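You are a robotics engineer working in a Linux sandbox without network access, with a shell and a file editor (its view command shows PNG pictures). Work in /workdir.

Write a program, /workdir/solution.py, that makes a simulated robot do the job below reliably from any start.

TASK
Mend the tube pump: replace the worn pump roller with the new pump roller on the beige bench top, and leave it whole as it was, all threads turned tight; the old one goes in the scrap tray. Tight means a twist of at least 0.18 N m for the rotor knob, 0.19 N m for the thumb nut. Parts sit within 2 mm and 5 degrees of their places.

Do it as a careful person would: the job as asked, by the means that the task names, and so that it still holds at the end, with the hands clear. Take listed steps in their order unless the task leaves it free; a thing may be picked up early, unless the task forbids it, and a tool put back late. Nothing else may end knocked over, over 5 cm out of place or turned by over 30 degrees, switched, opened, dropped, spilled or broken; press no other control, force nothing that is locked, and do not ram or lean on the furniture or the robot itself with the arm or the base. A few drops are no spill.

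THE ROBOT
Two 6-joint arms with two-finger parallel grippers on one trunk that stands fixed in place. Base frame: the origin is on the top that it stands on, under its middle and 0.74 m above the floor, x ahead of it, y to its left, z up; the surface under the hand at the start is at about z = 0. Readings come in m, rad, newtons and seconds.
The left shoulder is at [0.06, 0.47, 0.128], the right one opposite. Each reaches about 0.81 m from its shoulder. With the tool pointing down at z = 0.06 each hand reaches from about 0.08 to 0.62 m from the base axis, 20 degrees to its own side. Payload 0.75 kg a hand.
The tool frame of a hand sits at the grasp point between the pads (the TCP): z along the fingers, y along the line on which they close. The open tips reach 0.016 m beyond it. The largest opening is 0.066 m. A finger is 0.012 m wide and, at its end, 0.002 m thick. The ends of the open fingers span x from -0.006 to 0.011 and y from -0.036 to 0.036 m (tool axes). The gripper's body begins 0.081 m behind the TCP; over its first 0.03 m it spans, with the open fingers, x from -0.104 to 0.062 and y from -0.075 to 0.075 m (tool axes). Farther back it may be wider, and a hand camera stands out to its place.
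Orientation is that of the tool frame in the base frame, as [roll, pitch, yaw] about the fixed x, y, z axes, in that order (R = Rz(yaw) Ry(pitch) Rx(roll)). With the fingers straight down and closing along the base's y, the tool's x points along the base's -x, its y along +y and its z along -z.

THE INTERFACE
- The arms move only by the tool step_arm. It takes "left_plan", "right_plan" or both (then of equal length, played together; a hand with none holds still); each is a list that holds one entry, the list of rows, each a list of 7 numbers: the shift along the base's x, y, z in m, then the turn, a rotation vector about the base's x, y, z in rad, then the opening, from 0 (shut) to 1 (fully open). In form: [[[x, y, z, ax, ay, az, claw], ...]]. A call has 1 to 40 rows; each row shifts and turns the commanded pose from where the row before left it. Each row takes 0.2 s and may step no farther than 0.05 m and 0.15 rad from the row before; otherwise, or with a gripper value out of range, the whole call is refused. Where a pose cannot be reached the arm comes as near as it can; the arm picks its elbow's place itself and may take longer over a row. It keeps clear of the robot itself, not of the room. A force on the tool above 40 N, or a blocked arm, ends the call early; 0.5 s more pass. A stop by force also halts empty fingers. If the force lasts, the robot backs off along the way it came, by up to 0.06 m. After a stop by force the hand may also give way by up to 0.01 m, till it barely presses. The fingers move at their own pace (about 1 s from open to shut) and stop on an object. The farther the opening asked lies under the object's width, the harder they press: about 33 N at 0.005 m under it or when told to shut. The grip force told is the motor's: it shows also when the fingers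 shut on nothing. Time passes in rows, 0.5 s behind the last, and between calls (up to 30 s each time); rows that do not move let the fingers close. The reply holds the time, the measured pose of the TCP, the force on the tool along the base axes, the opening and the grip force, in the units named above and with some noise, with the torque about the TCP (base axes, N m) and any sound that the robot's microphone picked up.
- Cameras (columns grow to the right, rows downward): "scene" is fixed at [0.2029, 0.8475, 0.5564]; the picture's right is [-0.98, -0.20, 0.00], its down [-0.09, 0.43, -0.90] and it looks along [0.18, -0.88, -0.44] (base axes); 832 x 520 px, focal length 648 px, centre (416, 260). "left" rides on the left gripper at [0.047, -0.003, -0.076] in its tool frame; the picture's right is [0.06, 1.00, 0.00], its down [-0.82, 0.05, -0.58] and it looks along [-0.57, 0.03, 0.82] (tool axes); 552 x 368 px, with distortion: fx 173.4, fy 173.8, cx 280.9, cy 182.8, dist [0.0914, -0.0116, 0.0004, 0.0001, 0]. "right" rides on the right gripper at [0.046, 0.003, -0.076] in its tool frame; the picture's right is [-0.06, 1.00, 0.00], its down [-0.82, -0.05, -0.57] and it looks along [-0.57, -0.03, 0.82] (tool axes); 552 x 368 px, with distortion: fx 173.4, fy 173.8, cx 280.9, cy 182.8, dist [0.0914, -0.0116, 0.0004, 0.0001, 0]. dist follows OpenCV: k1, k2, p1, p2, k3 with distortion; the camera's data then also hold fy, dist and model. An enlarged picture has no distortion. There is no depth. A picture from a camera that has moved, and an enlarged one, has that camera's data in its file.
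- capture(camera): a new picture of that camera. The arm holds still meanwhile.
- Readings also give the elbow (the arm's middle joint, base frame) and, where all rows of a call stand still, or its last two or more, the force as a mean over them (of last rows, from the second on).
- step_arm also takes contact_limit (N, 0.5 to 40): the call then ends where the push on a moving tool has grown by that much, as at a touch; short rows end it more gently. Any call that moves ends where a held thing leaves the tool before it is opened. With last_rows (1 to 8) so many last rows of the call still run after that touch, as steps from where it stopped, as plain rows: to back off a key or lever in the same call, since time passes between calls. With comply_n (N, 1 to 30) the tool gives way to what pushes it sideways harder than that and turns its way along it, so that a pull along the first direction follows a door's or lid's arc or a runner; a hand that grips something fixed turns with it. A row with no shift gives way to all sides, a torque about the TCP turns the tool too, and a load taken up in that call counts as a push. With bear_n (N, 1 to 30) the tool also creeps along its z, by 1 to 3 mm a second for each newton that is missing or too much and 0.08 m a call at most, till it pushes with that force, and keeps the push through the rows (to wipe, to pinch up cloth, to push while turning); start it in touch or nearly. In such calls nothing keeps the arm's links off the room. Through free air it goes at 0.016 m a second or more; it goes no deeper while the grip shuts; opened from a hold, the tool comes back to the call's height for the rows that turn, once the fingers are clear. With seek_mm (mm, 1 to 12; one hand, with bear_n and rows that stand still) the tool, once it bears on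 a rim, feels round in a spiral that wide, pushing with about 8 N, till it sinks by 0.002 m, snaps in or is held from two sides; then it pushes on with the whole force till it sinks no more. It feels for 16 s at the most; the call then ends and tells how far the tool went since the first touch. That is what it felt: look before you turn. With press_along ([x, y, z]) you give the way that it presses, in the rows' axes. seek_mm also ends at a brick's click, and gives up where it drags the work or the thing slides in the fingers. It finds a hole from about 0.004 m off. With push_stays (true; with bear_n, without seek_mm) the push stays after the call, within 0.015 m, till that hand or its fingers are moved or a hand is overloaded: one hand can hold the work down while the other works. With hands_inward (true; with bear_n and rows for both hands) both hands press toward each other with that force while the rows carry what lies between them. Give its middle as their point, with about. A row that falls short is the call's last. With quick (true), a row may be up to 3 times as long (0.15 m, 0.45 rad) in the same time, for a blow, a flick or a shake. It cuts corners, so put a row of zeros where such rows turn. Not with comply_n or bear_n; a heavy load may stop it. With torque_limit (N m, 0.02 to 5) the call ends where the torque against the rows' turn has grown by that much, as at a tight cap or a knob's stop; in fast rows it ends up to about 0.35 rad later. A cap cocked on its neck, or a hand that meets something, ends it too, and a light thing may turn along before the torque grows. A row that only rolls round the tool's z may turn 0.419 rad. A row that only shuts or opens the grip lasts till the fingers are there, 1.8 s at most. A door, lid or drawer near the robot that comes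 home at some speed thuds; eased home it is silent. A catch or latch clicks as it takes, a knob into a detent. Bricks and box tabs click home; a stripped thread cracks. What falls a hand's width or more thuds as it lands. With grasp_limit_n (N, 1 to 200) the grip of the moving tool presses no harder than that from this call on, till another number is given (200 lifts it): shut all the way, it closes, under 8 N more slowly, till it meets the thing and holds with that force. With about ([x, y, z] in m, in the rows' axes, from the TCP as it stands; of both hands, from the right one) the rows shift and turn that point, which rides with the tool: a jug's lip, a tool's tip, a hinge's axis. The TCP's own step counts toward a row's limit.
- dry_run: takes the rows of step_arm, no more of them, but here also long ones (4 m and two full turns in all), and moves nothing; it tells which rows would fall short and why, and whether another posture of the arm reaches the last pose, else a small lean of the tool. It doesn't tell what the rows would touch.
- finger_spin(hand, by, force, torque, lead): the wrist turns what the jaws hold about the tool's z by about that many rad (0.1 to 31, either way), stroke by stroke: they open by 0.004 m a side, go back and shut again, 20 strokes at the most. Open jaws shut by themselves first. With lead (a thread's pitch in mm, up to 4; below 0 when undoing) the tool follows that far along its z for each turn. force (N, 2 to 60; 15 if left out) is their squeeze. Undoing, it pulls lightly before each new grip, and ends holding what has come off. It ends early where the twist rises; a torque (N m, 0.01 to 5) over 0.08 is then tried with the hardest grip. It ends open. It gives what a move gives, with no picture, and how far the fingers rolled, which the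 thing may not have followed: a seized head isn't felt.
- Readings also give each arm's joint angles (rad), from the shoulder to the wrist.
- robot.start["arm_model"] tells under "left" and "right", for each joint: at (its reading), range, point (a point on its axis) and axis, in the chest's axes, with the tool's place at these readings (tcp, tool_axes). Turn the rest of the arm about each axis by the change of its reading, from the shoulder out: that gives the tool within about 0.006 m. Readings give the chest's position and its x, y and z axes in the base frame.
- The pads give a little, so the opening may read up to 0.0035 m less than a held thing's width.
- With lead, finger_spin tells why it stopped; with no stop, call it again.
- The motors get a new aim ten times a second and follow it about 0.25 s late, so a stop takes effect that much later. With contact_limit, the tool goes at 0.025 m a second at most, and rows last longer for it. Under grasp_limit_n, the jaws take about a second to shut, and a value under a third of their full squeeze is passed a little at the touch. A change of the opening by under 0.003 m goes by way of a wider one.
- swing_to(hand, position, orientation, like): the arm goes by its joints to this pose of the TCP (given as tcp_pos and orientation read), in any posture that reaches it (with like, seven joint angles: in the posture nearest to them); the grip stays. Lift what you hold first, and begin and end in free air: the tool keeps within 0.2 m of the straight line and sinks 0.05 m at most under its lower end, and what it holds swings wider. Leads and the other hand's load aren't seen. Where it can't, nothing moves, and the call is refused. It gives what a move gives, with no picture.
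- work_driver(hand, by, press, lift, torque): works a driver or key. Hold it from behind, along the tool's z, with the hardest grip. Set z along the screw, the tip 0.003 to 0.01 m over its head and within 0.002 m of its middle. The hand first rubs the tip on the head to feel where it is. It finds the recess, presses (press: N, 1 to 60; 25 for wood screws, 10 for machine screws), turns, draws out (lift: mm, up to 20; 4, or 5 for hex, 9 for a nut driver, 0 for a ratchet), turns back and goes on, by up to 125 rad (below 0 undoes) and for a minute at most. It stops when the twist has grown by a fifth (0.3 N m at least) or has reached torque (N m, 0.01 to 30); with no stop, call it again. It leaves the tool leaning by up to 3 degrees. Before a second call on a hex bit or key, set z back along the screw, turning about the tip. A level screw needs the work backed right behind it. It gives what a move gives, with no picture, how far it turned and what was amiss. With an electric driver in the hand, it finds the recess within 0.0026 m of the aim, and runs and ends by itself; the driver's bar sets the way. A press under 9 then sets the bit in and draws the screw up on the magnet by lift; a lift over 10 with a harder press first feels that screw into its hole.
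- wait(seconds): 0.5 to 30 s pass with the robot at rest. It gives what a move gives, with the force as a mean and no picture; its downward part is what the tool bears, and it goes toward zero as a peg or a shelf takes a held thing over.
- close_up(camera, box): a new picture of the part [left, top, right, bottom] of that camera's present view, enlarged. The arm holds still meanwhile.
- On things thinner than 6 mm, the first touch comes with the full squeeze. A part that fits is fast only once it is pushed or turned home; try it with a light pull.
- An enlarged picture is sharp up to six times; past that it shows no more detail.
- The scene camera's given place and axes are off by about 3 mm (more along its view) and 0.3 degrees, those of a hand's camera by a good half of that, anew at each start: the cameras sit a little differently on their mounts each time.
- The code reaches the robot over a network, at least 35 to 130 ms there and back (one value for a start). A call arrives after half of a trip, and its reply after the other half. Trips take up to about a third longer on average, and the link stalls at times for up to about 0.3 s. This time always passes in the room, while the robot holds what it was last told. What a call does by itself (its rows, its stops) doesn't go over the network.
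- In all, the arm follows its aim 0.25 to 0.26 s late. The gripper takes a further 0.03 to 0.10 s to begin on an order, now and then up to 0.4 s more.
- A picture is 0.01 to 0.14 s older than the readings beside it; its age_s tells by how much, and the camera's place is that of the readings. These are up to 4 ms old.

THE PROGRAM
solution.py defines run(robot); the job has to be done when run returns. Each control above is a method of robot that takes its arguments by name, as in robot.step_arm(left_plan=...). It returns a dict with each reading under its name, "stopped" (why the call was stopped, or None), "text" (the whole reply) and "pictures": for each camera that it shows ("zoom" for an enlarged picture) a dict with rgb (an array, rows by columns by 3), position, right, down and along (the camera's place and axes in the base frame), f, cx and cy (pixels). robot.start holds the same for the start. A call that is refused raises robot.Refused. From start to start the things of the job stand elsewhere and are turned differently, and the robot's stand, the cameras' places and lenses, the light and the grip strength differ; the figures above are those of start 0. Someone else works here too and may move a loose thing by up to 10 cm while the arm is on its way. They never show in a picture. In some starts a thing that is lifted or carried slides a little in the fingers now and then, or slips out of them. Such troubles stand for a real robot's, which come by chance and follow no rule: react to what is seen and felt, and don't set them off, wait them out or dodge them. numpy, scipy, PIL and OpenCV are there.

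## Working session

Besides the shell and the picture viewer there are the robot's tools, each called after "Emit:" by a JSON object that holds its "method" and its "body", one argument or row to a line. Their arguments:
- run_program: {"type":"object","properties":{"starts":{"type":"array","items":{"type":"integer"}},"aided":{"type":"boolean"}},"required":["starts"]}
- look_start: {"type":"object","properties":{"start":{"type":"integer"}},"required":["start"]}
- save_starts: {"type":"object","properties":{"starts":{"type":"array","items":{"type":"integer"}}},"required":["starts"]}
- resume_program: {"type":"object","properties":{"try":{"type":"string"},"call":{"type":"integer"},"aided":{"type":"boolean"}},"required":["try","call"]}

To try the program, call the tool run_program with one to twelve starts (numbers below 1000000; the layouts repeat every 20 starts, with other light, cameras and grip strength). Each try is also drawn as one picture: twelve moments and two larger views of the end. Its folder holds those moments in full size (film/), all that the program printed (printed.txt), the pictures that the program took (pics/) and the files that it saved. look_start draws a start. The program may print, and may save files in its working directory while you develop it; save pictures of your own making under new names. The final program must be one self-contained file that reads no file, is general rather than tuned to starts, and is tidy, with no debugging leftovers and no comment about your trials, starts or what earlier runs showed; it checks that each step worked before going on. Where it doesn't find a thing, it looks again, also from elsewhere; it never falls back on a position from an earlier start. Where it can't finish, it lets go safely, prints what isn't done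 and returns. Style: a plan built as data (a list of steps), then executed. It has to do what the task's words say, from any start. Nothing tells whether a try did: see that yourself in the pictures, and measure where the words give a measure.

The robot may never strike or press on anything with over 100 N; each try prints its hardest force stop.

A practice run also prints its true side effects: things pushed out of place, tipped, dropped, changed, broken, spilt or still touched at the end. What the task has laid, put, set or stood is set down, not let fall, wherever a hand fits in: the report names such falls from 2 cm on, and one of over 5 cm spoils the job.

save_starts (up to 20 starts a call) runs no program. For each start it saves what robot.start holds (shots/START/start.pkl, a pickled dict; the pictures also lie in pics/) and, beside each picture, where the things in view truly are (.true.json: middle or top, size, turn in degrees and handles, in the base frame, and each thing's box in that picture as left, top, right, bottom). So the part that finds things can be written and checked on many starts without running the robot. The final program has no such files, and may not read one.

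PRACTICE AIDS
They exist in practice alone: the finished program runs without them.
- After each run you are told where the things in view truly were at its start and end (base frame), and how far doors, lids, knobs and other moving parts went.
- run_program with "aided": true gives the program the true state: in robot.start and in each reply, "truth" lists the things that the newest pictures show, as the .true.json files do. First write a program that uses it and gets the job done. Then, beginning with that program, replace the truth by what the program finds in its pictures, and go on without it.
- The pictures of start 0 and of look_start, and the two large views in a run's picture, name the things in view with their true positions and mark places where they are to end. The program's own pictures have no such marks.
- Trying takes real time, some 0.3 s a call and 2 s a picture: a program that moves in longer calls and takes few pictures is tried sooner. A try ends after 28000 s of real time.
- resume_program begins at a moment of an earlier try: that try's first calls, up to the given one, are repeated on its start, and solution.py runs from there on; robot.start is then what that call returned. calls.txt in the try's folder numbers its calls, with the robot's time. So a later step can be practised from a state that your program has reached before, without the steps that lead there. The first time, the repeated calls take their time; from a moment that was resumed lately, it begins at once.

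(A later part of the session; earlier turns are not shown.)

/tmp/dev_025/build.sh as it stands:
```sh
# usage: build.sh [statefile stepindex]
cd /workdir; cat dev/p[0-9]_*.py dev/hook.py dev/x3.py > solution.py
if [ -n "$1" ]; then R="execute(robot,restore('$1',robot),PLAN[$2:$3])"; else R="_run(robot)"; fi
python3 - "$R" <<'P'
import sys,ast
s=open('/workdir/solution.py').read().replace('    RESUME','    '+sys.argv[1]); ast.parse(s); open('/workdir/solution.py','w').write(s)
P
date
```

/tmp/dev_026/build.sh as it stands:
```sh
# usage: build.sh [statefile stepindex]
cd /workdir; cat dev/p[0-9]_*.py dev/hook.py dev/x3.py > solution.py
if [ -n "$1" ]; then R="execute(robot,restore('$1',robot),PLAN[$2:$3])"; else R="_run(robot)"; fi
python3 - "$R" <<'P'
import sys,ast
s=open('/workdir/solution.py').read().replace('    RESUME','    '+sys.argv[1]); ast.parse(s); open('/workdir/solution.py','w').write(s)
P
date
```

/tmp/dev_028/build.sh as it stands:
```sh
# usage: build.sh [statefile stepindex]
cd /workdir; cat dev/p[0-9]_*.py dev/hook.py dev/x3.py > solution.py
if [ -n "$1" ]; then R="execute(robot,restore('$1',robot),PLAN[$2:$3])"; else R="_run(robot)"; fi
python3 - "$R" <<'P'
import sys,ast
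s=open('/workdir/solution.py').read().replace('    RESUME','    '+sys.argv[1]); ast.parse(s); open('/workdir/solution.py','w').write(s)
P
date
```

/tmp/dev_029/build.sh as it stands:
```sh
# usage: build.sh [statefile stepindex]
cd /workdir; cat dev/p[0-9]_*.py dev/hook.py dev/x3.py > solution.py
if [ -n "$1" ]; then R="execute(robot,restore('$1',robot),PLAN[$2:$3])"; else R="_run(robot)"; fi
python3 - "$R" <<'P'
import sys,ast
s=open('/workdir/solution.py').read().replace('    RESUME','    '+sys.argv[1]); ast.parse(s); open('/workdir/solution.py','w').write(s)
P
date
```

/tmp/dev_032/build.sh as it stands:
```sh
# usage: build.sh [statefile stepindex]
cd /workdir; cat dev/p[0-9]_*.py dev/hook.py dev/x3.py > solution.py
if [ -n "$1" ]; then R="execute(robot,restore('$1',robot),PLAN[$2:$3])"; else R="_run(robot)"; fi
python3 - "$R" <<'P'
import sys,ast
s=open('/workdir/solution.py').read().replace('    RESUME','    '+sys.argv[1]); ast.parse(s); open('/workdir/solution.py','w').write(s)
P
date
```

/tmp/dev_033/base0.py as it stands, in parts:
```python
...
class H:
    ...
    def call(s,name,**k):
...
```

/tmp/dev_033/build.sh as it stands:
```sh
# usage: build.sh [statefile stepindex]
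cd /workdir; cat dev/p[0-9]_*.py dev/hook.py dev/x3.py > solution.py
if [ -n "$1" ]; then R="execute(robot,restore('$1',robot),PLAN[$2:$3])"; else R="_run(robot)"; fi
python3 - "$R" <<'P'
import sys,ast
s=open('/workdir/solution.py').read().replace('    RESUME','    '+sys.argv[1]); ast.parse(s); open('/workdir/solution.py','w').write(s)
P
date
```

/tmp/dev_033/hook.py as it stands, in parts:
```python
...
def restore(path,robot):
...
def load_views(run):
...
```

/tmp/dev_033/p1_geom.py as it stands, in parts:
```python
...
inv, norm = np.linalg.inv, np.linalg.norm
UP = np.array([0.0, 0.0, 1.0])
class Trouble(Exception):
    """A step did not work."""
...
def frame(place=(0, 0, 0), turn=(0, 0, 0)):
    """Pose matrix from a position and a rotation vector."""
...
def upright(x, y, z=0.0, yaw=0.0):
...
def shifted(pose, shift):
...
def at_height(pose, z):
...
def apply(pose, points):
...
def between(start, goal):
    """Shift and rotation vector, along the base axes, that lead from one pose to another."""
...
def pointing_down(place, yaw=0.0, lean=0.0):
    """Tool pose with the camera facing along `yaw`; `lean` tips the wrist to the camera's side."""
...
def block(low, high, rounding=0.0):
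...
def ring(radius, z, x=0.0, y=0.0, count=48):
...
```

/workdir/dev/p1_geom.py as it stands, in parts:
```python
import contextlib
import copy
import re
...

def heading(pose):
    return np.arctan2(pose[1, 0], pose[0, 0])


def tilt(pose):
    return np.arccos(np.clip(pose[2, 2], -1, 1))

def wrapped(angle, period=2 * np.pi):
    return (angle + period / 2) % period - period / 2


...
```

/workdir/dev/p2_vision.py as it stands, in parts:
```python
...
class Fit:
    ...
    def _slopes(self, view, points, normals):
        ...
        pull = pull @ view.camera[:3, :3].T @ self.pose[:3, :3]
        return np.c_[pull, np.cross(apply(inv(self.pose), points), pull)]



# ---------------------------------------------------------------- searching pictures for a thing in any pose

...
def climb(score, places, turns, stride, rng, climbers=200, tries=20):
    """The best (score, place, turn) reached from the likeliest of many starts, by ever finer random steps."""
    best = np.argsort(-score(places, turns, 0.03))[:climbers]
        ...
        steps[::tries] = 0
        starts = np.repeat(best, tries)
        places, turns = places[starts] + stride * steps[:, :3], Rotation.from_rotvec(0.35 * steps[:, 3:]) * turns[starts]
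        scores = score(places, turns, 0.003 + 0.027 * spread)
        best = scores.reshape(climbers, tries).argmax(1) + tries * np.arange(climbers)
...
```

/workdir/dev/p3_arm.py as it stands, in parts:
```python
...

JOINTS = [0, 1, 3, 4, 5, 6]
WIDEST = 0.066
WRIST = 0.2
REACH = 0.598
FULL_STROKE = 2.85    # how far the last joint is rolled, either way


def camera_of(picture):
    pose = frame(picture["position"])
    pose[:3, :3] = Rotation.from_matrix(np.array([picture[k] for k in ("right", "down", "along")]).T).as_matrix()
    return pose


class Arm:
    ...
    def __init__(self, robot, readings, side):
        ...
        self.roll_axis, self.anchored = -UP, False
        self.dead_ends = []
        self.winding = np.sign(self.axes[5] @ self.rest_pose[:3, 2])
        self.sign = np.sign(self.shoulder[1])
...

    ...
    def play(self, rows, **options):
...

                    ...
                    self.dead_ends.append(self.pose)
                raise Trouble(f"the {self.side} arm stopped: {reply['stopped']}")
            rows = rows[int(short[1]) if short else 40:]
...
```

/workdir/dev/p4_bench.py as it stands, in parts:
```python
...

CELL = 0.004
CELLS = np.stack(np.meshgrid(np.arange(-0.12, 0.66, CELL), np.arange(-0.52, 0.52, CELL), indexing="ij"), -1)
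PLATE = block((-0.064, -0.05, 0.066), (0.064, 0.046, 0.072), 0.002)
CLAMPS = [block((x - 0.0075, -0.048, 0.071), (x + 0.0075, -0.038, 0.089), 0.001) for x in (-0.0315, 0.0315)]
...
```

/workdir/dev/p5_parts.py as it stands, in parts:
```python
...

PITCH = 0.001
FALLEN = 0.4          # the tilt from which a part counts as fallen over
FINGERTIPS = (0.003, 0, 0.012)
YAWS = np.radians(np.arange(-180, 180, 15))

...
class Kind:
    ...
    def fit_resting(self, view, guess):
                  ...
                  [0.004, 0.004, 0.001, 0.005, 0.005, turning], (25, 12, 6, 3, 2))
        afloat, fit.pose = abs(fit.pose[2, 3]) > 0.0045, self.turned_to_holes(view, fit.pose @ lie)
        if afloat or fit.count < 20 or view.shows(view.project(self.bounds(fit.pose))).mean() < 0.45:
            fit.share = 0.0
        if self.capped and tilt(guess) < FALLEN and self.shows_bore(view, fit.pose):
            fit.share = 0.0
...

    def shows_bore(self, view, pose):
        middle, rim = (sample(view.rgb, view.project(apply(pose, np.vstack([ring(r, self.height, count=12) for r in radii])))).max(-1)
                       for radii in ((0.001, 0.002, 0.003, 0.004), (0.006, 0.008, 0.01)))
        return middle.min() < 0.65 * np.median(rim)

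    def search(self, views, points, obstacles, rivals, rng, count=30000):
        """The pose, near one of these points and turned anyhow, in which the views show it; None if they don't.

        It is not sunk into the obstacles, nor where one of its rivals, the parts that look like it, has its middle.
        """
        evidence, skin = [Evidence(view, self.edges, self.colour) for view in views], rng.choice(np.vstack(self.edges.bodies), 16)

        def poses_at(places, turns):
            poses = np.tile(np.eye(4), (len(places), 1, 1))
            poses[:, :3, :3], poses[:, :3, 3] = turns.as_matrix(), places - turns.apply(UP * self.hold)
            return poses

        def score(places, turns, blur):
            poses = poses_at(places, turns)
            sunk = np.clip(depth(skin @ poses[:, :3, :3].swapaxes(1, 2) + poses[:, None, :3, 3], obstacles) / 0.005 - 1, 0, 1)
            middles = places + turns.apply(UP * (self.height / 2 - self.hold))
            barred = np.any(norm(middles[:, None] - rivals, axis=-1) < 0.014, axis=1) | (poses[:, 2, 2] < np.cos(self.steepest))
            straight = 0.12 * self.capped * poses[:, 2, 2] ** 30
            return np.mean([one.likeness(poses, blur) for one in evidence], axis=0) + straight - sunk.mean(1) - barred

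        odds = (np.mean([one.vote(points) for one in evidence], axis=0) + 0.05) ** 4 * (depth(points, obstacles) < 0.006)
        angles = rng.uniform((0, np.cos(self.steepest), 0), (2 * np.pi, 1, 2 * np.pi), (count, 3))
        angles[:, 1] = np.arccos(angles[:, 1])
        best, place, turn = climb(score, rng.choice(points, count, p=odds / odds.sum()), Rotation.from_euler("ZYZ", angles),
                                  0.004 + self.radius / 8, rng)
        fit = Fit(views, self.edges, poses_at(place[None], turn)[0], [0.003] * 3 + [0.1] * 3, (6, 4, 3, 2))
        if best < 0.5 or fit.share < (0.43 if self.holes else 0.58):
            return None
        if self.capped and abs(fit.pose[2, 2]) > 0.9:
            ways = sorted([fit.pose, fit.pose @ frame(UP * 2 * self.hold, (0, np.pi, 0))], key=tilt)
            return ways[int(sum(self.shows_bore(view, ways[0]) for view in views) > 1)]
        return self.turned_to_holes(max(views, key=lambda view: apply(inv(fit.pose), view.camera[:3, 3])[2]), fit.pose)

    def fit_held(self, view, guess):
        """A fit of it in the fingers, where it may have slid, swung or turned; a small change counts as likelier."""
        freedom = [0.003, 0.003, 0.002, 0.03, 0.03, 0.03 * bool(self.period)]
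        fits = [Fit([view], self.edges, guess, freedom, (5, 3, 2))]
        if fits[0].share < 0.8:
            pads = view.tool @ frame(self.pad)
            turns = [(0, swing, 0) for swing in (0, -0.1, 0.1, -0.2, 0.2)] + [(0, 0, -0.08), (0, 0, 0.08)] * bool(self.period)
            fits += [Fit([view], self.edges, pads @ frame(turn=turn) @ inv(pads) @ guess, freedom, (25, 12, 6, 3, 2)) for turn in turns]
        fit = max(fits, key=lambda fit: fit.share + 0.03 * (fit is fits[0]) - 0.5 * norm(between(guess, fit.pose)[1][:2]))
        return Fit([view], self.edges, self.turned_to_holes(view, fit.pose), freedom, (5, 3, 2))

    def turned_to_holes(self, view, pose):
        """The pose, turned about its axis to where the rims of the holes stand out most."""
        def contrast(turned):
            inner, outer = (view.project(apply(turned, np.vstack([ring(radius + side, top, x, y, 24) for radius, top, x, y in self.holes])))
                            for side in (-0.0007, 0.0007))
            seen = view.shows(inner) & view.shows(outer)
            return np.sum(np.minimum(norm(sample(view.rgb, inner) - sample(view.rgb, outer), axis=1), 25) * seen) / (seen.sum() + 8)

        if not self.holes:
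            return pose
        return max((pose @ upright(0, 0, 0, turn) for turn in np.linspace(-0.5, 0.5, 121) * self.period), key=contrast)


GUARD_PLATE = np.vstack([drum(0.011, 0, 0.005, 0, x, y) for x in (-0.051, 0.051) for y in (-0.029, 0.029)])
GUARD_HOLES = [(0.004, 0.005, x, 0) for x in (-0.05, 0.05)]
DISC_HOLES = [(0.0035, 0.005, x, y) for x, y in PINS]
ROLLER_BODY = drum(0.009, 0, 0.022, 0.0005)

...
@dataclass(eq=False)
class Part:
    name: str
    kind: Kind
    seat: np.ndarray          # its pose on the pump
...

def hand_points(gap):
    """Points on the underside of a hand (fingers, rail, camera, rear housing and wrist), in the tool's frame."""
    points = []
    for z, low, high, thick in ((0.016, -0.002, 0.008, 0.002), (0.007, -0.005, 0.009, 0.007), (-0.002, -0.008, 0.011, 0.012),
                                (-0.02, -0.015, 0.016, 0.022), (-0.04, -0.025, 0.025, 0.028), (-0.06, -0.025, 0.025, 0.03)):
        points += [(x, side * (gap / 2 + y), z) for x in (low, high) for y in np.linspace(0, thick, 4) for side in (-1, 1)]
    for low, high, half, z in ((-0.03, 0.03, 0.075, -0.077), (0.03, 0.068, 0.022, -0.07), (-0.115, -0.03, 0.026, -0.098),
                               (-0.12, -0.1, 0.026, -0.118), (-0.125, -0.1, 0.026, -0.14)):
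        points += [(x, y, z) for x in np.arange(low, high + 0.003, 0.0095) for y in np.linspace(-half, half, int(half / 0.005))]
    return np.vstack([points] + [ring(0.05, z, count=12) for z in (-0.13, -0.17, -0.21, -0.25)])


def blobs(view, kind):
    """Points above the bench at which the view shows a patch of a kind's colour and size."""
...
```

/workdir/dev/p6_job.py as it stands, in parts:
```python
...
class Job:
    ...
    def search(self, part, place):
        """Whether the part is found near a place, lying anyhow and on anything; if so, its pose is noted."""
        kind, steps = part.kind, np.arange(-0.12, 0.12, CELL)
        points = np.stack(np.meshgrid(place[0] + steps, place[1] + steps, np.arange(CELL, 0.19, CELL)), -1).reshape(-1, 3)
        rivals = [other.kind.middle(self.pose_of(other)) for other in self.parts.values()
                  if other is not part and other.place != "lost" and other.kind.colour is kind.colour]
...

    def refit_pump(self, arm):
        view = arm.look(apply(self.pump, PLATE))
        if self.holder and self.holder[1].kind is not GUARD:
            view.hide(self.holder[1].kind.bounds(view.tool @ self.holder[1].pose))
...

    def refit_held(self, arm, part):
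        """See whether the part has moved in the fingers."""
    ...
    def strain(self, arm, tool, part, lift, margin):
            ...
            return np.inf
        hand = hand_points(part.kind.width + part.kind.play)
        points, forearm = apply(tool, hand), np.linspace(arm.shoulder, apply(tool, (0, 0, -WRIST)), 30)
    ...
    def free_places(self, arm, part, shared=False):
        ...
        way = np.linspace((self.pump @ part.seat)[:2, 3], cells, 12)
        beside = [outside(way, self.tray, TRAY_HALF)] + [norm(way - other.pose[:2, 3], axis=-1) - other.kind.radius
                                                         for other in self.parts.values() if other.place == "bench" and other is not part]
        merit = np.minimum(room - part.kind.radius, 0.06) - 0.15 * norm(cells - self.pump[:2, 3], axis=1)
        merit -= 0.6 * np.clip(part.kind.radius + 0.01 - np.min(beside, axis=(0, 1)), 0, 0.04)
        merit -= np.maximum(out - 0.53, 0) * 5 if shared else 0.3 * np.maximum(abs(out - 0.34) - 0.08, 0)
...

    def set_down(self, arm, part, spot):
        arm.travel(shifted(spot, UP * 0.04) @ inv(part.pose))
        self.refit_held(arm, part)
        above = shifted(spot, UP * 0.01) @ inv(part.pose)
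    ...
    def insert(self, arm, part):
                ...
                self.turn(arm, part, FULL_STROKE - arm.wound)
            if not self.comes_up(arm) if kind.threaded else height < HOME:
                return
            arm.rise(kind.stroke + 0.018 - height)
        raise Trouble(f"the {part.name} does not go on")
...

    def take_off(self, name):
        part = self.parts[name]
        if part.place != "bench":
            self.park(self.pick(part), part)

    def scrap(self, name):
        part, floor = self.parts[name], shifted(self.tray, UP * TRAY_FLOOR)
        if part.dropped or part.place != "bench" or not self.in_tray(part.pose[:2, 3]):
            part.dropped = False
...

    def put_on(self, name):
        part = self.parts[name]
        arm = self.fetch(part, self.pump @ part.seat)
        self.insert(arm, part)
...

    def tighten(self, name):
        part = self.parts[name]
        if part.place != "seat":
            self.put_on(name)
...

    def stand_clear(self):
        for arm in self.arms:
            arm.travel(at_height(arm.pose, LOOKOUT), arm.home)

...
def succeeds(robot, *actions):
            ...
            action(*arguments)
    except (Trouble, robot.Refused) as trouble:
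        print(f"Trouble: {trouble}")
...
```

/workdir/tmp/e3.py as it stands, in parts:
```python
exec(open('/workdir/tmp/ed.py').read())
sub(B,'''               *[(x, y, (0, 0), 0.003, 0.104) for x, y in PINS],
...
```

```bash
cd /workdir; cat dev/p[0-9]_*.py > tmp/clean.py; wc -l tmp/clean.py; awk 'length>120{print FILENAME":"FNR": "length}' dev/p[0-9]_*.py | wc -l; awk 'length>120{print substr(FILENAME,5,2)":"FNR":"$0}' dev/p[0-9]_*.py; python3 - <<'E'
import ast,collections,re
s=open('/workdir/tmp/clean.py').read(); t=ast.parse(s)
names=set()
for n in ast.walk(t):
    if isinstance(n,(ast.FunctionDef,ast.ClassDef)): names.add(n.name)
    if isinstance(n,ast.Name) and isinstance(n.ctx,ast.Store): names.add(n.id)
    if isinstance(n,ast.Attribute) and isinstance(n.ctx,ast.Store): names.add(n.attr)
    if isinstance(n,ast.arg): names.add(n.arg)
    if isinstance(n,ast.alias): names.add(n.asname or n.name)
print('once:',[x for x in names if len(re.findall(r'\b'+x+r'\b',s))<2])
for f in ast.walk(t):
    if isinstance(f,ast.FunctionDef):
        st={n.id for n in ast.walk(f) if isinstance(n,ast.Name) and isinstance(n.ctx,ast.Store)}|{a.arg for a in f.args.args}
        ld={n.id for n in ast.walk(f) if isinstance(n,ast.Name) and isinstance(n.ctx,ast.Load)}
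        if st-ld-{'_'}: print(f.name,st-ld-{'_'})
print('no doc:',[f.name for f in ast.walk(t) if isinstance(f,(ast.FunctionDef,ast.ClassDef)) and not ast.get_docstring(f) and f.end_lineno-f.lineno>5])
E
```

```text
1795 tmp/clean.py
40
p2:315:                        weights = weights * np.any(pixels @ CORNER_WAYS.T > np.sum(other * CORNER_WAYS, -1)[:, None], -1)
p2:329:        places, turns = places[starts] + stride * steps[:, :3], Rotation.from_rotvec(0.35 * steps[:, 3:]) * turns[starts]
p3:162:                self.call("swing_to", hand=self.side, position=pose[:3, 3].tolist(), like=self.reading("joint angles").tolist(),
p3:169:        return self.play([[0, 0, rise / count, *(self.roll_axis * angle / count).tolist(), self.claw]] * count, **options)
p4:12:PUMP_HULL = np.vstack([block((-0.07, -0.065, 0), (0.07, 0.065, 0.072)), block((-0.063, -0.04, 0.1), (0.063, 0.04, 0.112)),
p4:31:    return np.array([np.maximum(outside(points, pose, half) - radius, points[..., 2] - top) for pose, half, radius, top in prisms])
p5:78:        middle, rim = (sample(view.rgb, view.project(apply(pose, np.vstack([ring(r, self.height, count=12) for r in radii])))).max(-1)
p5:87:        evidence, skin = [Evidence(view, self.edges, self.colour) for view in views], rng.choice(np.vstack(self.edges.bodies), 16)
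p5:96:            sunk = np.clip(depth(skin @ poses[:, :3, :3].swapaxes(1, 2) + poses[:, None, :3, 3], obstacles) / 0.005 - 1, 0, 1)
p5:98:            barred = np.any(norm(middles[:, None] - rivals, axis=-1) < 0.014, axis=1) | (poses[:, 2, 2] < np.cos(self.steepest))
p5:102:        odds = (np.mean([one.vote(points) for one in evidence], axis=0) + 0.05) ** 4 * (depth(points, obstacles) < 0.006)
p5:105:        best, place, turn = climb(score, rng.choice(points, count, p=odds / odds.sum()), Rotation.from_euler("ZYZ", angles),
p5:121:            turns = [(0, swing, 0) for swing in (0, -0.1, 0.1, -0.2, 0.2)] + [(0, 0, -0.08), (0, 0, 0.08)] * bool(self.period)
p5:122:            fits += [Fit([view], self.edges, pads @ frame(turn=turn) @ inv(pads) @ guess, freedom, (25, 12, 6, 3, 2)) for turn in turns]
p5:123:        fit = max(fits, key=lambda fit: fit.share + 0.03 * (fit is fits[0]) - 0.5 * norm(between(guess, fit.pose)[1][:2]))
p5:129:            inner, outer = (view.project(apply(turned, np.vstack([ring(radius + side, top, x, y, 24) for radius, top, x, y in self.holes])))
p5:132:            return np.sum(np.minimum(norm(sample(view.rgb, inner) - sample(view.rgb, outer), axis=1), 25) * seen) / (seen.sum() + 8)
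p5:185:    for z, low, high, thick in ((0.016, -0.002, 0.008, 0.002), (0.007, -0.005, 0.009, 0.007), (-0.002, -0.008, 0.011, 0.012),
p5:186:                                (-0.02, -0.015, 0.016, 0.022), (-0.04, -0.025, 0.025, 0.028), (-0.06, -0.025, 0.025, 0.03)):
p5:187:        points += [(x, side * (gap / 2 + y), z) for x in (low, high) for y in np.linspace(0, thick, 4) for side in (-1, 1)]
p5:188:    for low, high, half, z in ((-0.03, 0.03, 0.075, -0.077), (0.03, 0.068, 0.022, -0.07), (-0.115, -0.03, 0.026, -0.098),
p5:190:        points += [(x, y, z) for x in np.arange(low, high + 0.003, 0.0095) for y in np.linspace(-half, half, int(half / 0.005))]
p5:197:    mask = cv2.morphologyEx((kind.colour(colours) & (view.hidden == 0)).astype(np.uint8), cv2.MORPH_OPEN, np.ones((3, 3)))
p6:100:            arm.travel(at_height(arm.pose, LOOKOUT), pointing_down((*place[:2] - way / 4, LOOKOUT), np.arctan2(way[1], way[0])))
p6:139:        points = np.stack(np.meshgrid(place[0] + steps, place[1] + steps, np.arange(CELL, 0.19, CELL)), -1).reshape(-1, 3)
p6:151:        """Whether enough of the part's outline is seen on the bench about where it is guessed; if so, its pose is noted."""
p6:176:        self.room = CELL * (cv2.distanceTransform(free, cv2.DIST_L2, 5) - cv2.distanceTransform(1 - free, cv2.DIST_L2, 5))
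p6:233:        """Whether the part is seen where it is thought to be on the pump; if it is not seen at all, it counts as lost."""
p6:261:        tried = sum(norm(shift[:2]) < 0.04 and norm(turn) < 0.5 for shift, turn in (between(tool, end) for end in arm.dead_ends))
p6:262:        wrist = 6 * min(1 + tool[2, 2], 0.1) + 8 * tool[2, 1] ** 2 + 3 * max(0.9 - joints[4], 0) ** 2 + 0.01 * joints[5] ** 2
p6:304:            tool = pointing_down(apply(goal, UP * part.kind.hold) + UP * 0.015, np.arctan2(goal[1, 2], goal[0, 2]), -0.7)
p6:314:        room = np.min([self.room_at(cells)] + [outside(cells, pose, half) - radius for pose, half, radius, _ in self.obstacles(part)], axis=0)
p6:315:        room = np.min([room, norm(cells, axis=1) - 0.1, outside(cells, self.tray, TRAY_HALF), 0.48 - abs(cells[:, 1])], axis=0)
p6:319:                                                         for other in self.parts.values() if other.place == "bench" and other is not part]
p6:353:        room = self.room_at(np.linspace(here[:3, 3], tool[:3, 3], 20)).min() - 0.12 * (max(here[2, 2], tool[2, 2]) > -0.9)
p6:391:        """Correct the camera's place on the hand, so that a part on the pump is seen to stand still as the wrist rolls."""
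p6:397:        error = np.linalg.lstsq(np.vstack(turns - np.mean(turns, 0)), np.ravel(places - np.mean(places, 0)), rcond=None)[0]
p6:517:        """Step down until the held part rests on something, steering it above `entry`. Returns its height above the goal."""
p6:610:            arm.settle(shifted(self.pump @ seat, UP * (kind.stroke + 0.012)) @ inv(part.pose), part.pose[:3, 3], 0.002, 0.005)
p6:687:            if not self.turn(arm, part, FULL_STROKE - arm.wound, pace=pace, torque_limit=0.09) and self.nip_up(arm, part):
once: ['run', '__call__']
check_grip {'self'}
descend {'self'}
turn {'self'}
comes_up {'self'}
withdraw {'self'}
tip_over {'self'}
no doc: ['Part', '__init__', '__call__', 'source', '__init__', '__init__', '__init__', 'misfit', '__init__', 'refit_pump', 'let_go', 'set_down', 'scrap', 'put_on', 'tighten', 'score']
```

```bash
cd /workdir; cat > tmp/e5.py <<'E'
exec(open('/workdir/tmp/ed.py').read())
sub(G,'import contextlib\n','''"""Mend the tube pump: take it apart, swap the worn roller for the new one, and put it together again.

The hand cameras find the pump, the tray and the loose parts by fitting their known outlines to the edges in the
pictures; the same fits calibrate the arms. PLAN, at the end of the file, lists the steps. Each step checks its result
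by sight or by feel, and if it did not work, it is tried again after a fresh look round.

Poses are 4 x 4 matrices in the base frame, unless said otherwise. Units are metres, radians and newtons.
"""

import contextlib
''')
sub(G,'''def wrapped(''','''def bearing(way):
    return np.arctan2(way[1], way[0])


def wrapped(''')
sub(G,'''def heading(pose):
    return np.arctan2(pose[1, 0], pose[0, 0])


''','')
sub(G,'''def bearing(way):
    return np.arctan2(way[1], way[0])
''','''def bearing(way):
    return np.arctan2(way[1], way[0])


def heading(pose):
    return bearing(pose[:, 0])
''')

# vision
sub(V,'''np.cross(apply(inv(self.pose), points), pull)]



''','''np.cross(apply(inv(self.pose), points), pull)]


''')
sub(V,'''                        weights = weights * np.any(pixels @ CORNER_WAYS.T > np.sum(other * CORNER_WAYS, -1)[:, None], -1)
''','''                        extent = np.sum(other * CORNER_WAYS, -1)[:, None]
                        weights = weights * np.any(pixels @ CORNER_WAYS.T > extent, -1)
''')
sub(V,'''        places, turns = places[starts] + stride * steps[:, :3], Rotation.from_rotvec(0.35 * steps[:, 3:]) * turns[starts]
''','''        places = places[starts] + stride * steps[:, :3]
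        turns = Rotation.from_rotvec(0.35 * steps[:, 3:]) * turns[starts]
''')
sub(V,'''        starts = np.repeat(best, tries)
        places = places[starts] + stride * steps[:, :3]
        turns = Rotation.from_rotvec(0.35 * steps[:, 3:]) * turns[starts]''','''        origins = np.repeat(best, tries)
        places = places[origins] + stride * steps[:, :3]
        turns = Rotation.from_rotvec(0.35 * steps[:, 3:]) * turns[origins]''')
sub(V,"from the likeliest of many starts,","from the likeliest of many guesses,")

# arms
sub(A,'''JOINTS = [0, 1, 3, 4, 5, 6]
WIDEST = 0.066
WRIST = 0.2
REACH = 0.598
FULL_STROKE = 2.85    # how far the last joint is rolled, either way
''','''JOINTS = [0, 1, 3, 4, 5, 6]   # the joints that move, among those that are read
WIDEST = 0.066                # the largest opening of the fingers
WRIST = 0.2                   # from the wrist to the tool
REACH = 0.598                 # from the shoulder to the wrist, at most
FULL_STROKE = 2.85            # how far the last joint is rolled, either way
''')
sub(A,'''        self.dead_ends = []
''','''        self.dead_ends = []   # poses of the tool that have led nowhere
''')
sub(A,'''                self.call("swing_to", hand=self.side, position=pose[:3, 3].tolist(), like=self.reading("joint angles").tolist(),
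                          orientation=Rotation.from_matrix(pose[:3, :3]).as_euler("xyz").tolist())
''','''                self.call("swing_to", hand=self.side, position=pose[:3, 3].tolist(),
                          orientation=Rotation.from_matrix(pose[:3, :3]).as_euler("xyz").tolist(),
                          like=self.reading("joint angles").tolist())
''')
sub(A,'''        return self.play([[0, 0, rise / count, *(self.roll_axis * angle / count).tolist(), self.claw]] * count, **options)
''','''        row = [0, 0, rise / count, *(self.roll_axis * angle / count).tolist(), self.claw]
        return self.play([row] * count, **options)
''')
sub(A,'''raise Trouble(f"the {self.side} arm stopped: {reply['stopped']}")''','''raise Trouble(reply["stopped"])''')

# bench
sub(B,'''CELL = 0.004
CELLS =''','''CELL = 0.004          # the spacing of a grid over the bench
CELLS =''')
sub(B,'''PLATE = block(''','''
# The pump in its own frame: the origin lies on the bench under the rotor, and its front faces along -y.
PLATE = block(''')
sub(B,'''PUMP_HULL = np.vstack([block((-0.07, -0.065, 0), (0.07, 0.065, 0.072)), block((-0.063, -0.04, 0.1), (0.063, 0.04, 0.112)),
                       block((-0.063, -0.013, 0.1), (0.063, 0.013, 0.156))])
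''','''PUMP_HULL = np.vstack([block((-0.07, -0.065, 0), (0.07, 0.065, 0.072)),
                       block((-0.063, -0.04, 0.1), (0.063, 0.04, 0.112)),
                       block((-0.063, -0.013, 0.1), (0.063, 0.013, 0.156))])

''')
sub(B,'''    return np.array([np.maximum(outside(points, pose, half) - radius, points[..., 2] - top) for pose, half, radius, top in prisms])
''','''    return np.array([np.maximum(outside(points, pose, half) - radius, points[..., 2] - top)
                     for pose, half, radius, top in prisms])
''')

# parts
sub(P,'''PITCH = 0.001
FALLEN = 0.4          # the tilt from which a part counts as fallen over
FINGERTIPS = (0.003, 0, 0.012)
''','''PITCH = 0.001                     # of all three threads
FALLEN = 0.4                      # the tilt from which a part counts as fallen over
FINGERTIPS = (0.003, 0, 0.012)    # the middle of the pads' ends, in the tool's frame
''')
put(P,'shows_bore','''
    def shows_bore(self, view, pose):
        """Whether its top is seen to be dark in the middle."""
        def brightness(*radii):
            points = np.vstack([ring(radius, self.height, count=12) for radius in radii])
            return sample(view.rgb, view.project(apply(pose, points))).max(-1)

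        return brightness(0.001, 0.002, 0.003, 0.004).min() < 0.65 * np.median(brightness(0.006, 0.008, 0.01))
''')
put(P,'search','''
    def search(self, views, points, obstacles, rivals, rng, count=30000):
        """The pose, near one of these points and turned anyhow, in which the views show it; None if they don't.

        It is not sunk into the obstacles, nor where one of its rivals, the parts that look like it, has its middle.
        """
        evidence = [Evidence(view, self.edges, self.colour) for view in views]
        skin = rng.choice(np.vstack(self.edges.bodies), 16)

        def poses_at(places, turns):
            poses = np.tile(np.eye(4), (len(places), 1, 1))
            poses[:, :3, :3], poses[:, :3, 3] = turns.as_matrix(), places - turns.apply(UP * self.hold)
            return poses

        def score(places, turns, blur):
            poses = poses_at(places, turns)
            depths = depth(skin @ poses[:, :3, :3].swapaxes(1, 2) + poses[:, None, :3, 3], obstacles)
            sunk = np.clip(depths / 0.005 - 1, 0, 1).mean(1)
            middles = places + turns.apply(UP * (self.height / 2 - self.hold))
            taken = np.any(norm(middles[:, None] - rivals, axis=-1) < 0.014, axis=1)
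            barred = taken | (poses[:, 2, 2] < np.cos(self.steepest))
            straight = 0.12 * self.capped * poses[:, 2, 2] ** 30
            return np.mean([one.likeness(poses, blur) for one in evidence], axis=0) + straight - sunk - barred

        votes = np.mean([one.vote(points) for one in evidence], axis=0)
        odds = (votes + 0.05) ** 4 * (depth(points, obstacles) < 0.006)
        angles = rng.uniform((0, np.cos(self.steepest), 0), (2 * np.pi, 1, 2 * np.pi), (count, 3))
        angles[:, 1] = np.arccos(angles[:, 1])
        guesses = rng.choice(points, count, p=odds / odds.sum()), Rotation.from_euler("ZYZ", angles)
        best, place, turn = climb(score, *guesses, 0.004 + self.radius / 8, rng)
        fit = Fit(views, self.edges, poses_at(place[None], turn)[0], [0.003] * 3 + [0.1] * 3, (6, 4, 3, 2))
        if best < 0.5 or fit.share < (0.43 if self.holes else 0.58):
            return None
        if self.capped and abs(fit.pose[2, 2]) > 0.9:
            ways = sorted([fit.pose, fit.pose @ frame(UP * 2 * self.hold, (0, np.pi, 0))], key=tilt)
            return ways[int(sum(self.shows_bore(view, ways[0]) for view in views) > 1)]
        facing_view = max(views, key=lambda view: apply(inv(fit.pose), view.camera[:3, 3])[2])
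        return self.turned_to_holes(facing_view, fit.pose)
''')
put(P,'fit_held','''
    def fit_held(self, view, guess):
        """A fit of it in the fingers, where it may have slid, swung or turned; a small change counts as likelier."""
        def merit(fit):
            return fit.share + 0.03 * (fit is fits[0]) - 0.5 * norm(between(guess, fit.pose)[1][:2])

        freedom = [0.003, 0.003, 0.002, 0.03, 0.03, 0.03 * bool(self.period)]
        fits = [Fit([view], self.edges, guess, freedom, (5, 3, 2))]
        if fits[0].share < 0.8:
            pads = view.tool @ frame(self.pad)
            turns = [(0, swing, 0) for swing in (0, -0.1, 0.1, -0.2, 0.2)]
            turns += [(0, 0, -0.08), (0, 0, 0.08)] * bool(self.period)
            fits += [Fit([view], self.edges, pads @ frame(turn=turn) @ inv(pads) @ guess, freedom, (25, 12, 6, 3, 2))
                     for turn in turns]
        return Fit([view], self.edges, self.turned_to_holes(view, max(fits, key=merit).pose), freedom, (5, 3, 2))
''')
put(P,'turned_to_holes','''
    def turned_to_holes(self, view, pose):
        """The pose, turned about its axis to where the rims of the holes stand out most."""
        def rims(turned, wider):
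            points = np.vstack([ring(radius + wider, top, x, y, 24) for radius, top, x, y in self.holes])
            return view.project(apply(turned, points))

        def contrast(turned):
            inner, outer = rims(turned, -0.0007), rims(turned, 0.0007)
            seen = view.shows(inner) & view.shows(outer)
            steps = norm(sample(view.rgb, inner) - sample(view.rgb, outer), axis=1)
            return np.sum(np.minimum(steps, 25) * seen) / (seen.sum() + 8)

        if not self.holes:
            return pose
        return max((pose @ upright(0, 0, 0, turn) for turn in np.linspace(-0.5, 0.5, 121) * self.period), key=contrast)
''')
put(P,'hand_points','''
def hand_points(gap):
    """Points on the underside of a hand (fingers, rail, camera, rear housing and wrist), in the tool's frame."""
    points = []
    for z, low, high, thick in FINGER_SECTIONS:
        across = gap / 2 + np.linspace(0, thick, 4)
        points += [(x, side * y, z) for x in (low, high) for y in across for side in (-1, 1)]
    for z, low, high, half in HOUSING_SECTIONS:
        across = np.linspace(-half, half, int(half / 0.005))
        points += [(x, y, z) for x in np.arange(low, high + 0.003, 0.0095) for y in across]
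    return np.vstack([points] + [ring(0.05, z, count=12) for z in (-0.13, -0.17, -0.21, -0.25)])
''')
s=open(P).read(); i=s.index('def hand_points'); j=s.index('def blobs'); hp=s[i:j]; open(P,'w').write(s[:i]+s[j:])
sub(A,'''

def camera_of(picture):''','''
# Sections through a hand: the tool's z, from x, to x, and the finger's thickness or the housing's half width.
FINGER_SECTIONS = [(0.016, -0.002, 0.008, 0.002), (0.007, -0.005, 0.009, 0.007), (-0.002, -0.008, 0.011, 0.012),
                   (-0.02, -0.015, 0.016, 0.022), (-0.04, -0.025, 0.025, 0.028), (-0.06, -0.025, 0.025, 0.03)]
HOUSING_SECTIONS = [(-0.077, -0.03, 0.03, 0.075), (-0.07, 0.03, 0.068, 0.022), (-0.098, -0.115, -0.03, 0.026),
                    (-0.118, -0.12, -0.1, 0.026), (-0.14, -0.125, -0.1, 0.026)]


'''+hp+'def camera_of(picture):')
sub(P,'''    mask = cv2.morphologyEx((kind.colour(colours) & (view.hidden == 0)).astype(np.uint8), cv2.MORPH_OPEN, np.ones((3, 3)))
''','''    mask = cv2.morphologyEx(np.uint8(kind.colour(colours) & (view.hidden == 0)), cv2.MORPH_OPEN, np.ones((3, 3)))
''')
sub(P,'''class Part:
''','''class Part:
    """One of the pump's parts, and what is known of it."""
''')

# job
sub(J,'''            arm.travel(at_height(arm.pose, LOOKOUT), pointing_down((*place[:2] - way / 4, LOOKOUT), np.arctan2(way[1], way[0])))
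''','''            arm.travel(at_height(arm.pose, LOOKOUT), pointing_down((*place[:2] - way / 4, LOOKOUT), bearing(way)))
''')
sub(J,'''        kind, steps = part.kind, np.arange(-0.12, 0.12, CELL)
        points = np.stack(np.meshgrid(place[0] + steps, place[1] + steps, np.arange(CELL, 0.19, CELL)), -1).reshape(-1, 3)
''','''        kind, steps, heights = part.kind, np.arange(-0.12, 0.12, CELL), np.arange(CELL, 0.19, CELL)
        points = np.stack(np.meshgrid(place[0] + steps, place[1] + steps, heights), -1).reshape(-1, 3)
''')
sub(J,'''Whether enough of the part's outline is seen on the bench about where it is guessed; if so, its pose is noted.''','''Whether enough of the part's outline is seen on the bench near a guess; if so, its pose is noted.''')
sub(J,'''        self.room = CELL * (cv2.distanceTransform(free, cv2.DIST_L2, 5) - cv2.distanceTransform(1 - free, cv2.DIST_L2, 5))
''','''        clear, covered = (cv2.distanceTransform(mask, cv2.DIST_L2, 5) for mask in (free, 1 - free))
        self.room = CELL * (clear - covered)
''')
sub(J,'''Whether the part is seen where it is thought to be on the pump; if it is not seen at all, it counts as lost.''','''Whether the part is seen where it should be on the pump; if it is not seen at all, it counts as lost.''')
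sub(J,'''        tried = sum(norm(shift[:2]) < 0.04 and norm(turn) < 0.5 for shift, turn in (between(tool, end) for end in arm.dead_ends))
        wrist = 6 * min(1 + tool[2, 2], 0.1) + 8 * tool[2, 1] ** 2 + 3 * max(0.9 - joints[4], 0) ** 2 + 0.01 * joints[5] ** 2
        return clash + crowding + 2 * tried + wrist + 0.2 * stretch + 0.6 * (max(stretch - 0.55, 0) / 0.05) ** 2
''','''        ways = [between(tool, end) for end in arm.dead_ends]
        tried = 2 * sum(norm(shift[:2]) < 0.04 and norm(turn) < 0.5 for shift, turn in ways)
        lean = 6 * min(1 + tool[2, 2], 0.1) + 8 * tool[2, 1] ** 2
        wrist = 3 * max(0.9 - joints[4], 0) ** 2 + 0.01 * joints[5] ** 2
        reach = 0.2 * stretch + 0.6 * (max(stretch - 0.55, 0) / 0.05) ** 2
        return clash + crowding + tried + lean + wrist + reach
''')
sub(J,"np.arctan2(goal[1, 2], goal[0, 2]), -0.7)","bearing(goal[:, 2]), -0.7)")
sub(J,'''        room = np.min([self.room_at(cells)] + [outside(cells, pose, half) - radius for pose, half, radius, _ in self.obstacles(part)], axis=0)
        room = np.min([room, norm(cells, axis=1) - 0.1, outside(cells, self.tray, TRAY_HALF), 0.48 - abs(cells[:, 1])], axis=0)
''','''        things = [outside(cells, pose, half) - radius for pose, half, radius, _ in self.obstacles(part)]
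        bounds = [outside(cells, self.tray, TRAY_HALF), norm(cells, axis=1) - 0.1, 0.48 - abs(cells[:, 1])]
        room = np.min([self.room_at(cells), *things, *bounds], axis=0)
''')
sub(J,'''        beside = [outside(way, self.tray, TRAY_HALF)] + [norm(way - other.pose[:2, 3], axis=-1) - other.kind.radius
                                                         for other in self.parts.values() if other.place == "bench" and other is not part]
''','''        beside = [outside(way, self.tray, TRAY_HALF)]
        beside += [norm(way - other.pose[:2, 3], axis=-1) - other.kind.radius
                   for other in self.parts.values() if other.place == "bench" and other is not part]
''')
sub(J,'''        room = self.room_at(np.linspace(here[:3, 3], tool[:3, 3], 20)).min() - 0.12 * (max(here[2, 2], tool[2, 2]) > -0.9)
''','''        leaning = max(here[2, 2], tool[2, 2]) > -0.9
        room = self.room_at(np.linspace(here[:3, 3], tool[:3, 3], 20)).min() - 0.12 * leaning
''')
sub(J,'''Correct the camera's place on the hand, so that a part on the pump is seen to stand still as the wrist rolls.''','''Correct the camera's place on the hand, so that a seated part is seen to stand still as the wrist rolls.''')
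sub(J,'''        error = np.linalg.lstsq(np.vstack(turns - np.mean(turns, 0)), np.ravel(places - np.mean(places, 0)), rcond=None)[0]
''','''        turns, places = np.vstack(turns - np.mean(turns, 0)), np.ravel(places - np.mean(places, 0))
        error = np.linalg.lstsq(turns, places, rcond=None)[0]
''')
sub(J,'''Step down until the held part rests on something, steering it above `entry`. Returns its height above the goal.''','''Step down until the held part rests, steering it while above `entry`. Returns its height above the goal.''')
sub(J,'''            arm.settle(shifted(self.pump @ seat, UP * (kind.stroke + 0.012)) @ inv(part.pose), part.pose[:3, 3], 0.002, 0.005)
''','''            above = shifted(self.pump @ seat, UP * (kind.stroke + 0.012))
            arm.settle(above @ inv(part.pose), part.pose[:3, 3], 0.002, 0.005)
''')
sub(J,'''            if not self.turn(arm, part, FULL_STROKE - arm.wound, pace=pace, torque_limit=0.09) and self.nip_up(arm, part):
''','''            seated = not self.turn(arm, part, FULL_STROKE - arm.wound, pace=pace, torque_limit=0.09)
            if seated and self.nip_up(arm, part):
''')
sub(J,'''            if not self.comes_up(arm) if kind.threaded else height < HOME:
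                return
''','''                if not self.comes_up(arm):
                    return
            elif height < HOME:
                return
''')
sub(J,'''    def refit_pump(self, arm):
''','''    def refit_pump(self, arm):
        """See where the pump stands, as this arm reckons from its present posture. Returns the view."""
''')
sub(J,'''    def set_down(self, arm, part, spot):
''','''    def set_down(self, arm, part, spot):
        """Lower the held part until it rests at a spot, let go, and see that it stands there."""
''')
sub(J,'''    def take_off(self, name):
''','''    def take_off(self, name):
        """Take a part off the pump and set it down on the bench."""
''')
sub(J,'''    def scrap(self, name):
''','''    def scrap(self, name):
        """Set a part down in the scrap tray."""
''')
sub(J,'''    def put_on(self, name):
''','''    def put_on(self, name):
        """Put a part on its seat; a threaded one only so far that its thread holds."""
''')
sub(J,'''    def tighten(self, name):
''','''    def tighten(self, name):
        """Turn a part down its thread until it is tight, and see that it sits on its seat."""
''')
sub(J,'''    def stand_clear(self):
''','''    def stand_clear(self):
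        """Take both hands up and away from the work."""
''')
sub(J,"except (Trouble, robot.Refused) as trouble:","except (Trouble, robot.Refused, ValueError, cv2.error) as trouble:")
E
python3 tmp/e5.py && awk 'length>120{print substr(FILENAME,5,2)":"FNR":"$0}' dev/p[0-9]_*.py; cat > tmp/cmp.py <<'E'
# the tidied build must give the same results as the last one on recorded pictures and states
import glob,sys
def load(d):
    g={'__name__':'m'+d[-3:]}; import types; m=types.ModuleType(g['__name__']); sys.modules[m.__name__]=m
    for f in sorted(glob.glob(d+'/p[0-9]_*.py'))+[d+'/hook.py']: exec(compile(open(f).read(),f,'exec'),m.__dict__)
    return m
import numpy as np
out=[]
for m in (load('/tmp/dev_033'),load('/workdir/dev')):
    o=[m.hand_points(.03)]
    class R: pass
    j=m.restore('/workdir/runs/033_start325/state_take_off_disc.pkl',R())
    for n in ('worn roller','new roller','disc','knob','guard'):
        p=j.parts[n]; s,a,g=j.best_grip(p,j.pump@p.seat if p.place=='bench' else None); o+=[s,g]+list(j.free_places(a,p))
    j.map_bench(j.room>0); o.append(j.room)
    vs=m.load_views('/workdir/runs/033_start313')
    o.append(m.DISC.fit_held(vs[83],vs[83].fits[0][1]).pose); o.append(m.DISC.fit_resting(vs[82],vs[82].fits[0][1]).pose); o.append(np.array(m.blobs(vs[82],m.DISC)))
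    vs=m.load_views('/workdir/runs/032_start263'); i=[k for k,v in enumerate(vs) if hasattr(v,'search')]
    for k,K in ((0,m.GUARD),(4,m.KNOB)):
        V=[vs[q] for q in i[k:k+4]]; pl=V[0].search[0]; st=np.arange(-.12,.12,.004)
        pts=np.stack(np.meshgrid(pl[0]+st,pl[1]+st,np.arange(.004,.19,.004)),-1).reshape(-1,3)
        o.append(K.search(V,pts,[(V[0].search[1],(.07,.065),0,.072)],np.zeros((0,3)),np.random.default_rng(0)))
    out.append(o)
print([float(np.abs(np.asarray(a)-np.asarray(b)).max()) for a,b in zip(*out) if not np.allclose(a,b)], len(out[0]))
E
python3 tmp/cmp.py
```

```text
[] 57
```

```bash
cd /workdir; cat > dev/x9.py <<'E'

# dev only: measure the twist that breaks each thread loose, as delivered and after tightening
LOOSE=[]
def _loose(s,arm,part,tag):
    s.regrip(arm,part,0.0,33); tw=[arm.twist]
    for _ in range(22):
        s.turn(arm,part,-0.05); tw.append(arm.twist)
    tw=-np.array(tw); print('LOOSE',tag,part.name,np.round(tw,2).tolist())
    LOOSE.append(f'{tag} {part.name.split()[0]} {np.convolve(tw,[.5,.5],"valid").max():.2f}/{tw[-4:].mean():.2f}')
_un=Job.unscrew; _done=set()
def _un2(s,arm,part):
    if part.name not in _done: _done.add(part.name); _loose(s,arm,part,'was')
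    return _un(s,arm,part)
Job.unscrew=_un2
_ti=Job.tighten
def _ti2(s,name):
    _ti(s,name); part=s.parts[name]
    arm,_=s.approach(part); _loose(s,arm,part,'now'); arm.set_gap(part.kind.width+part.kind.play); s.withdraw(arm,part)
    _ti(s,name)
Job.tighten=_ti2
CAP[0]=2200
_su=summary
def summary(): _su(); builtins.print(*LOOSE,sep='; ')
E
sh dev/build.sh; cat dev/x9.py >> solution.py; python3 -c "
import importlib.util as u; s=u.spec_from_file_location('s','/workdir/solution.py'); m=u.module_from_spec(s); import sys; sys.modules['s']=m; s.loader.exec_module(m); print(len(m.PLAN))"
```

```text
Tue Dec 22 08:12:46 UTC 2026
17
```

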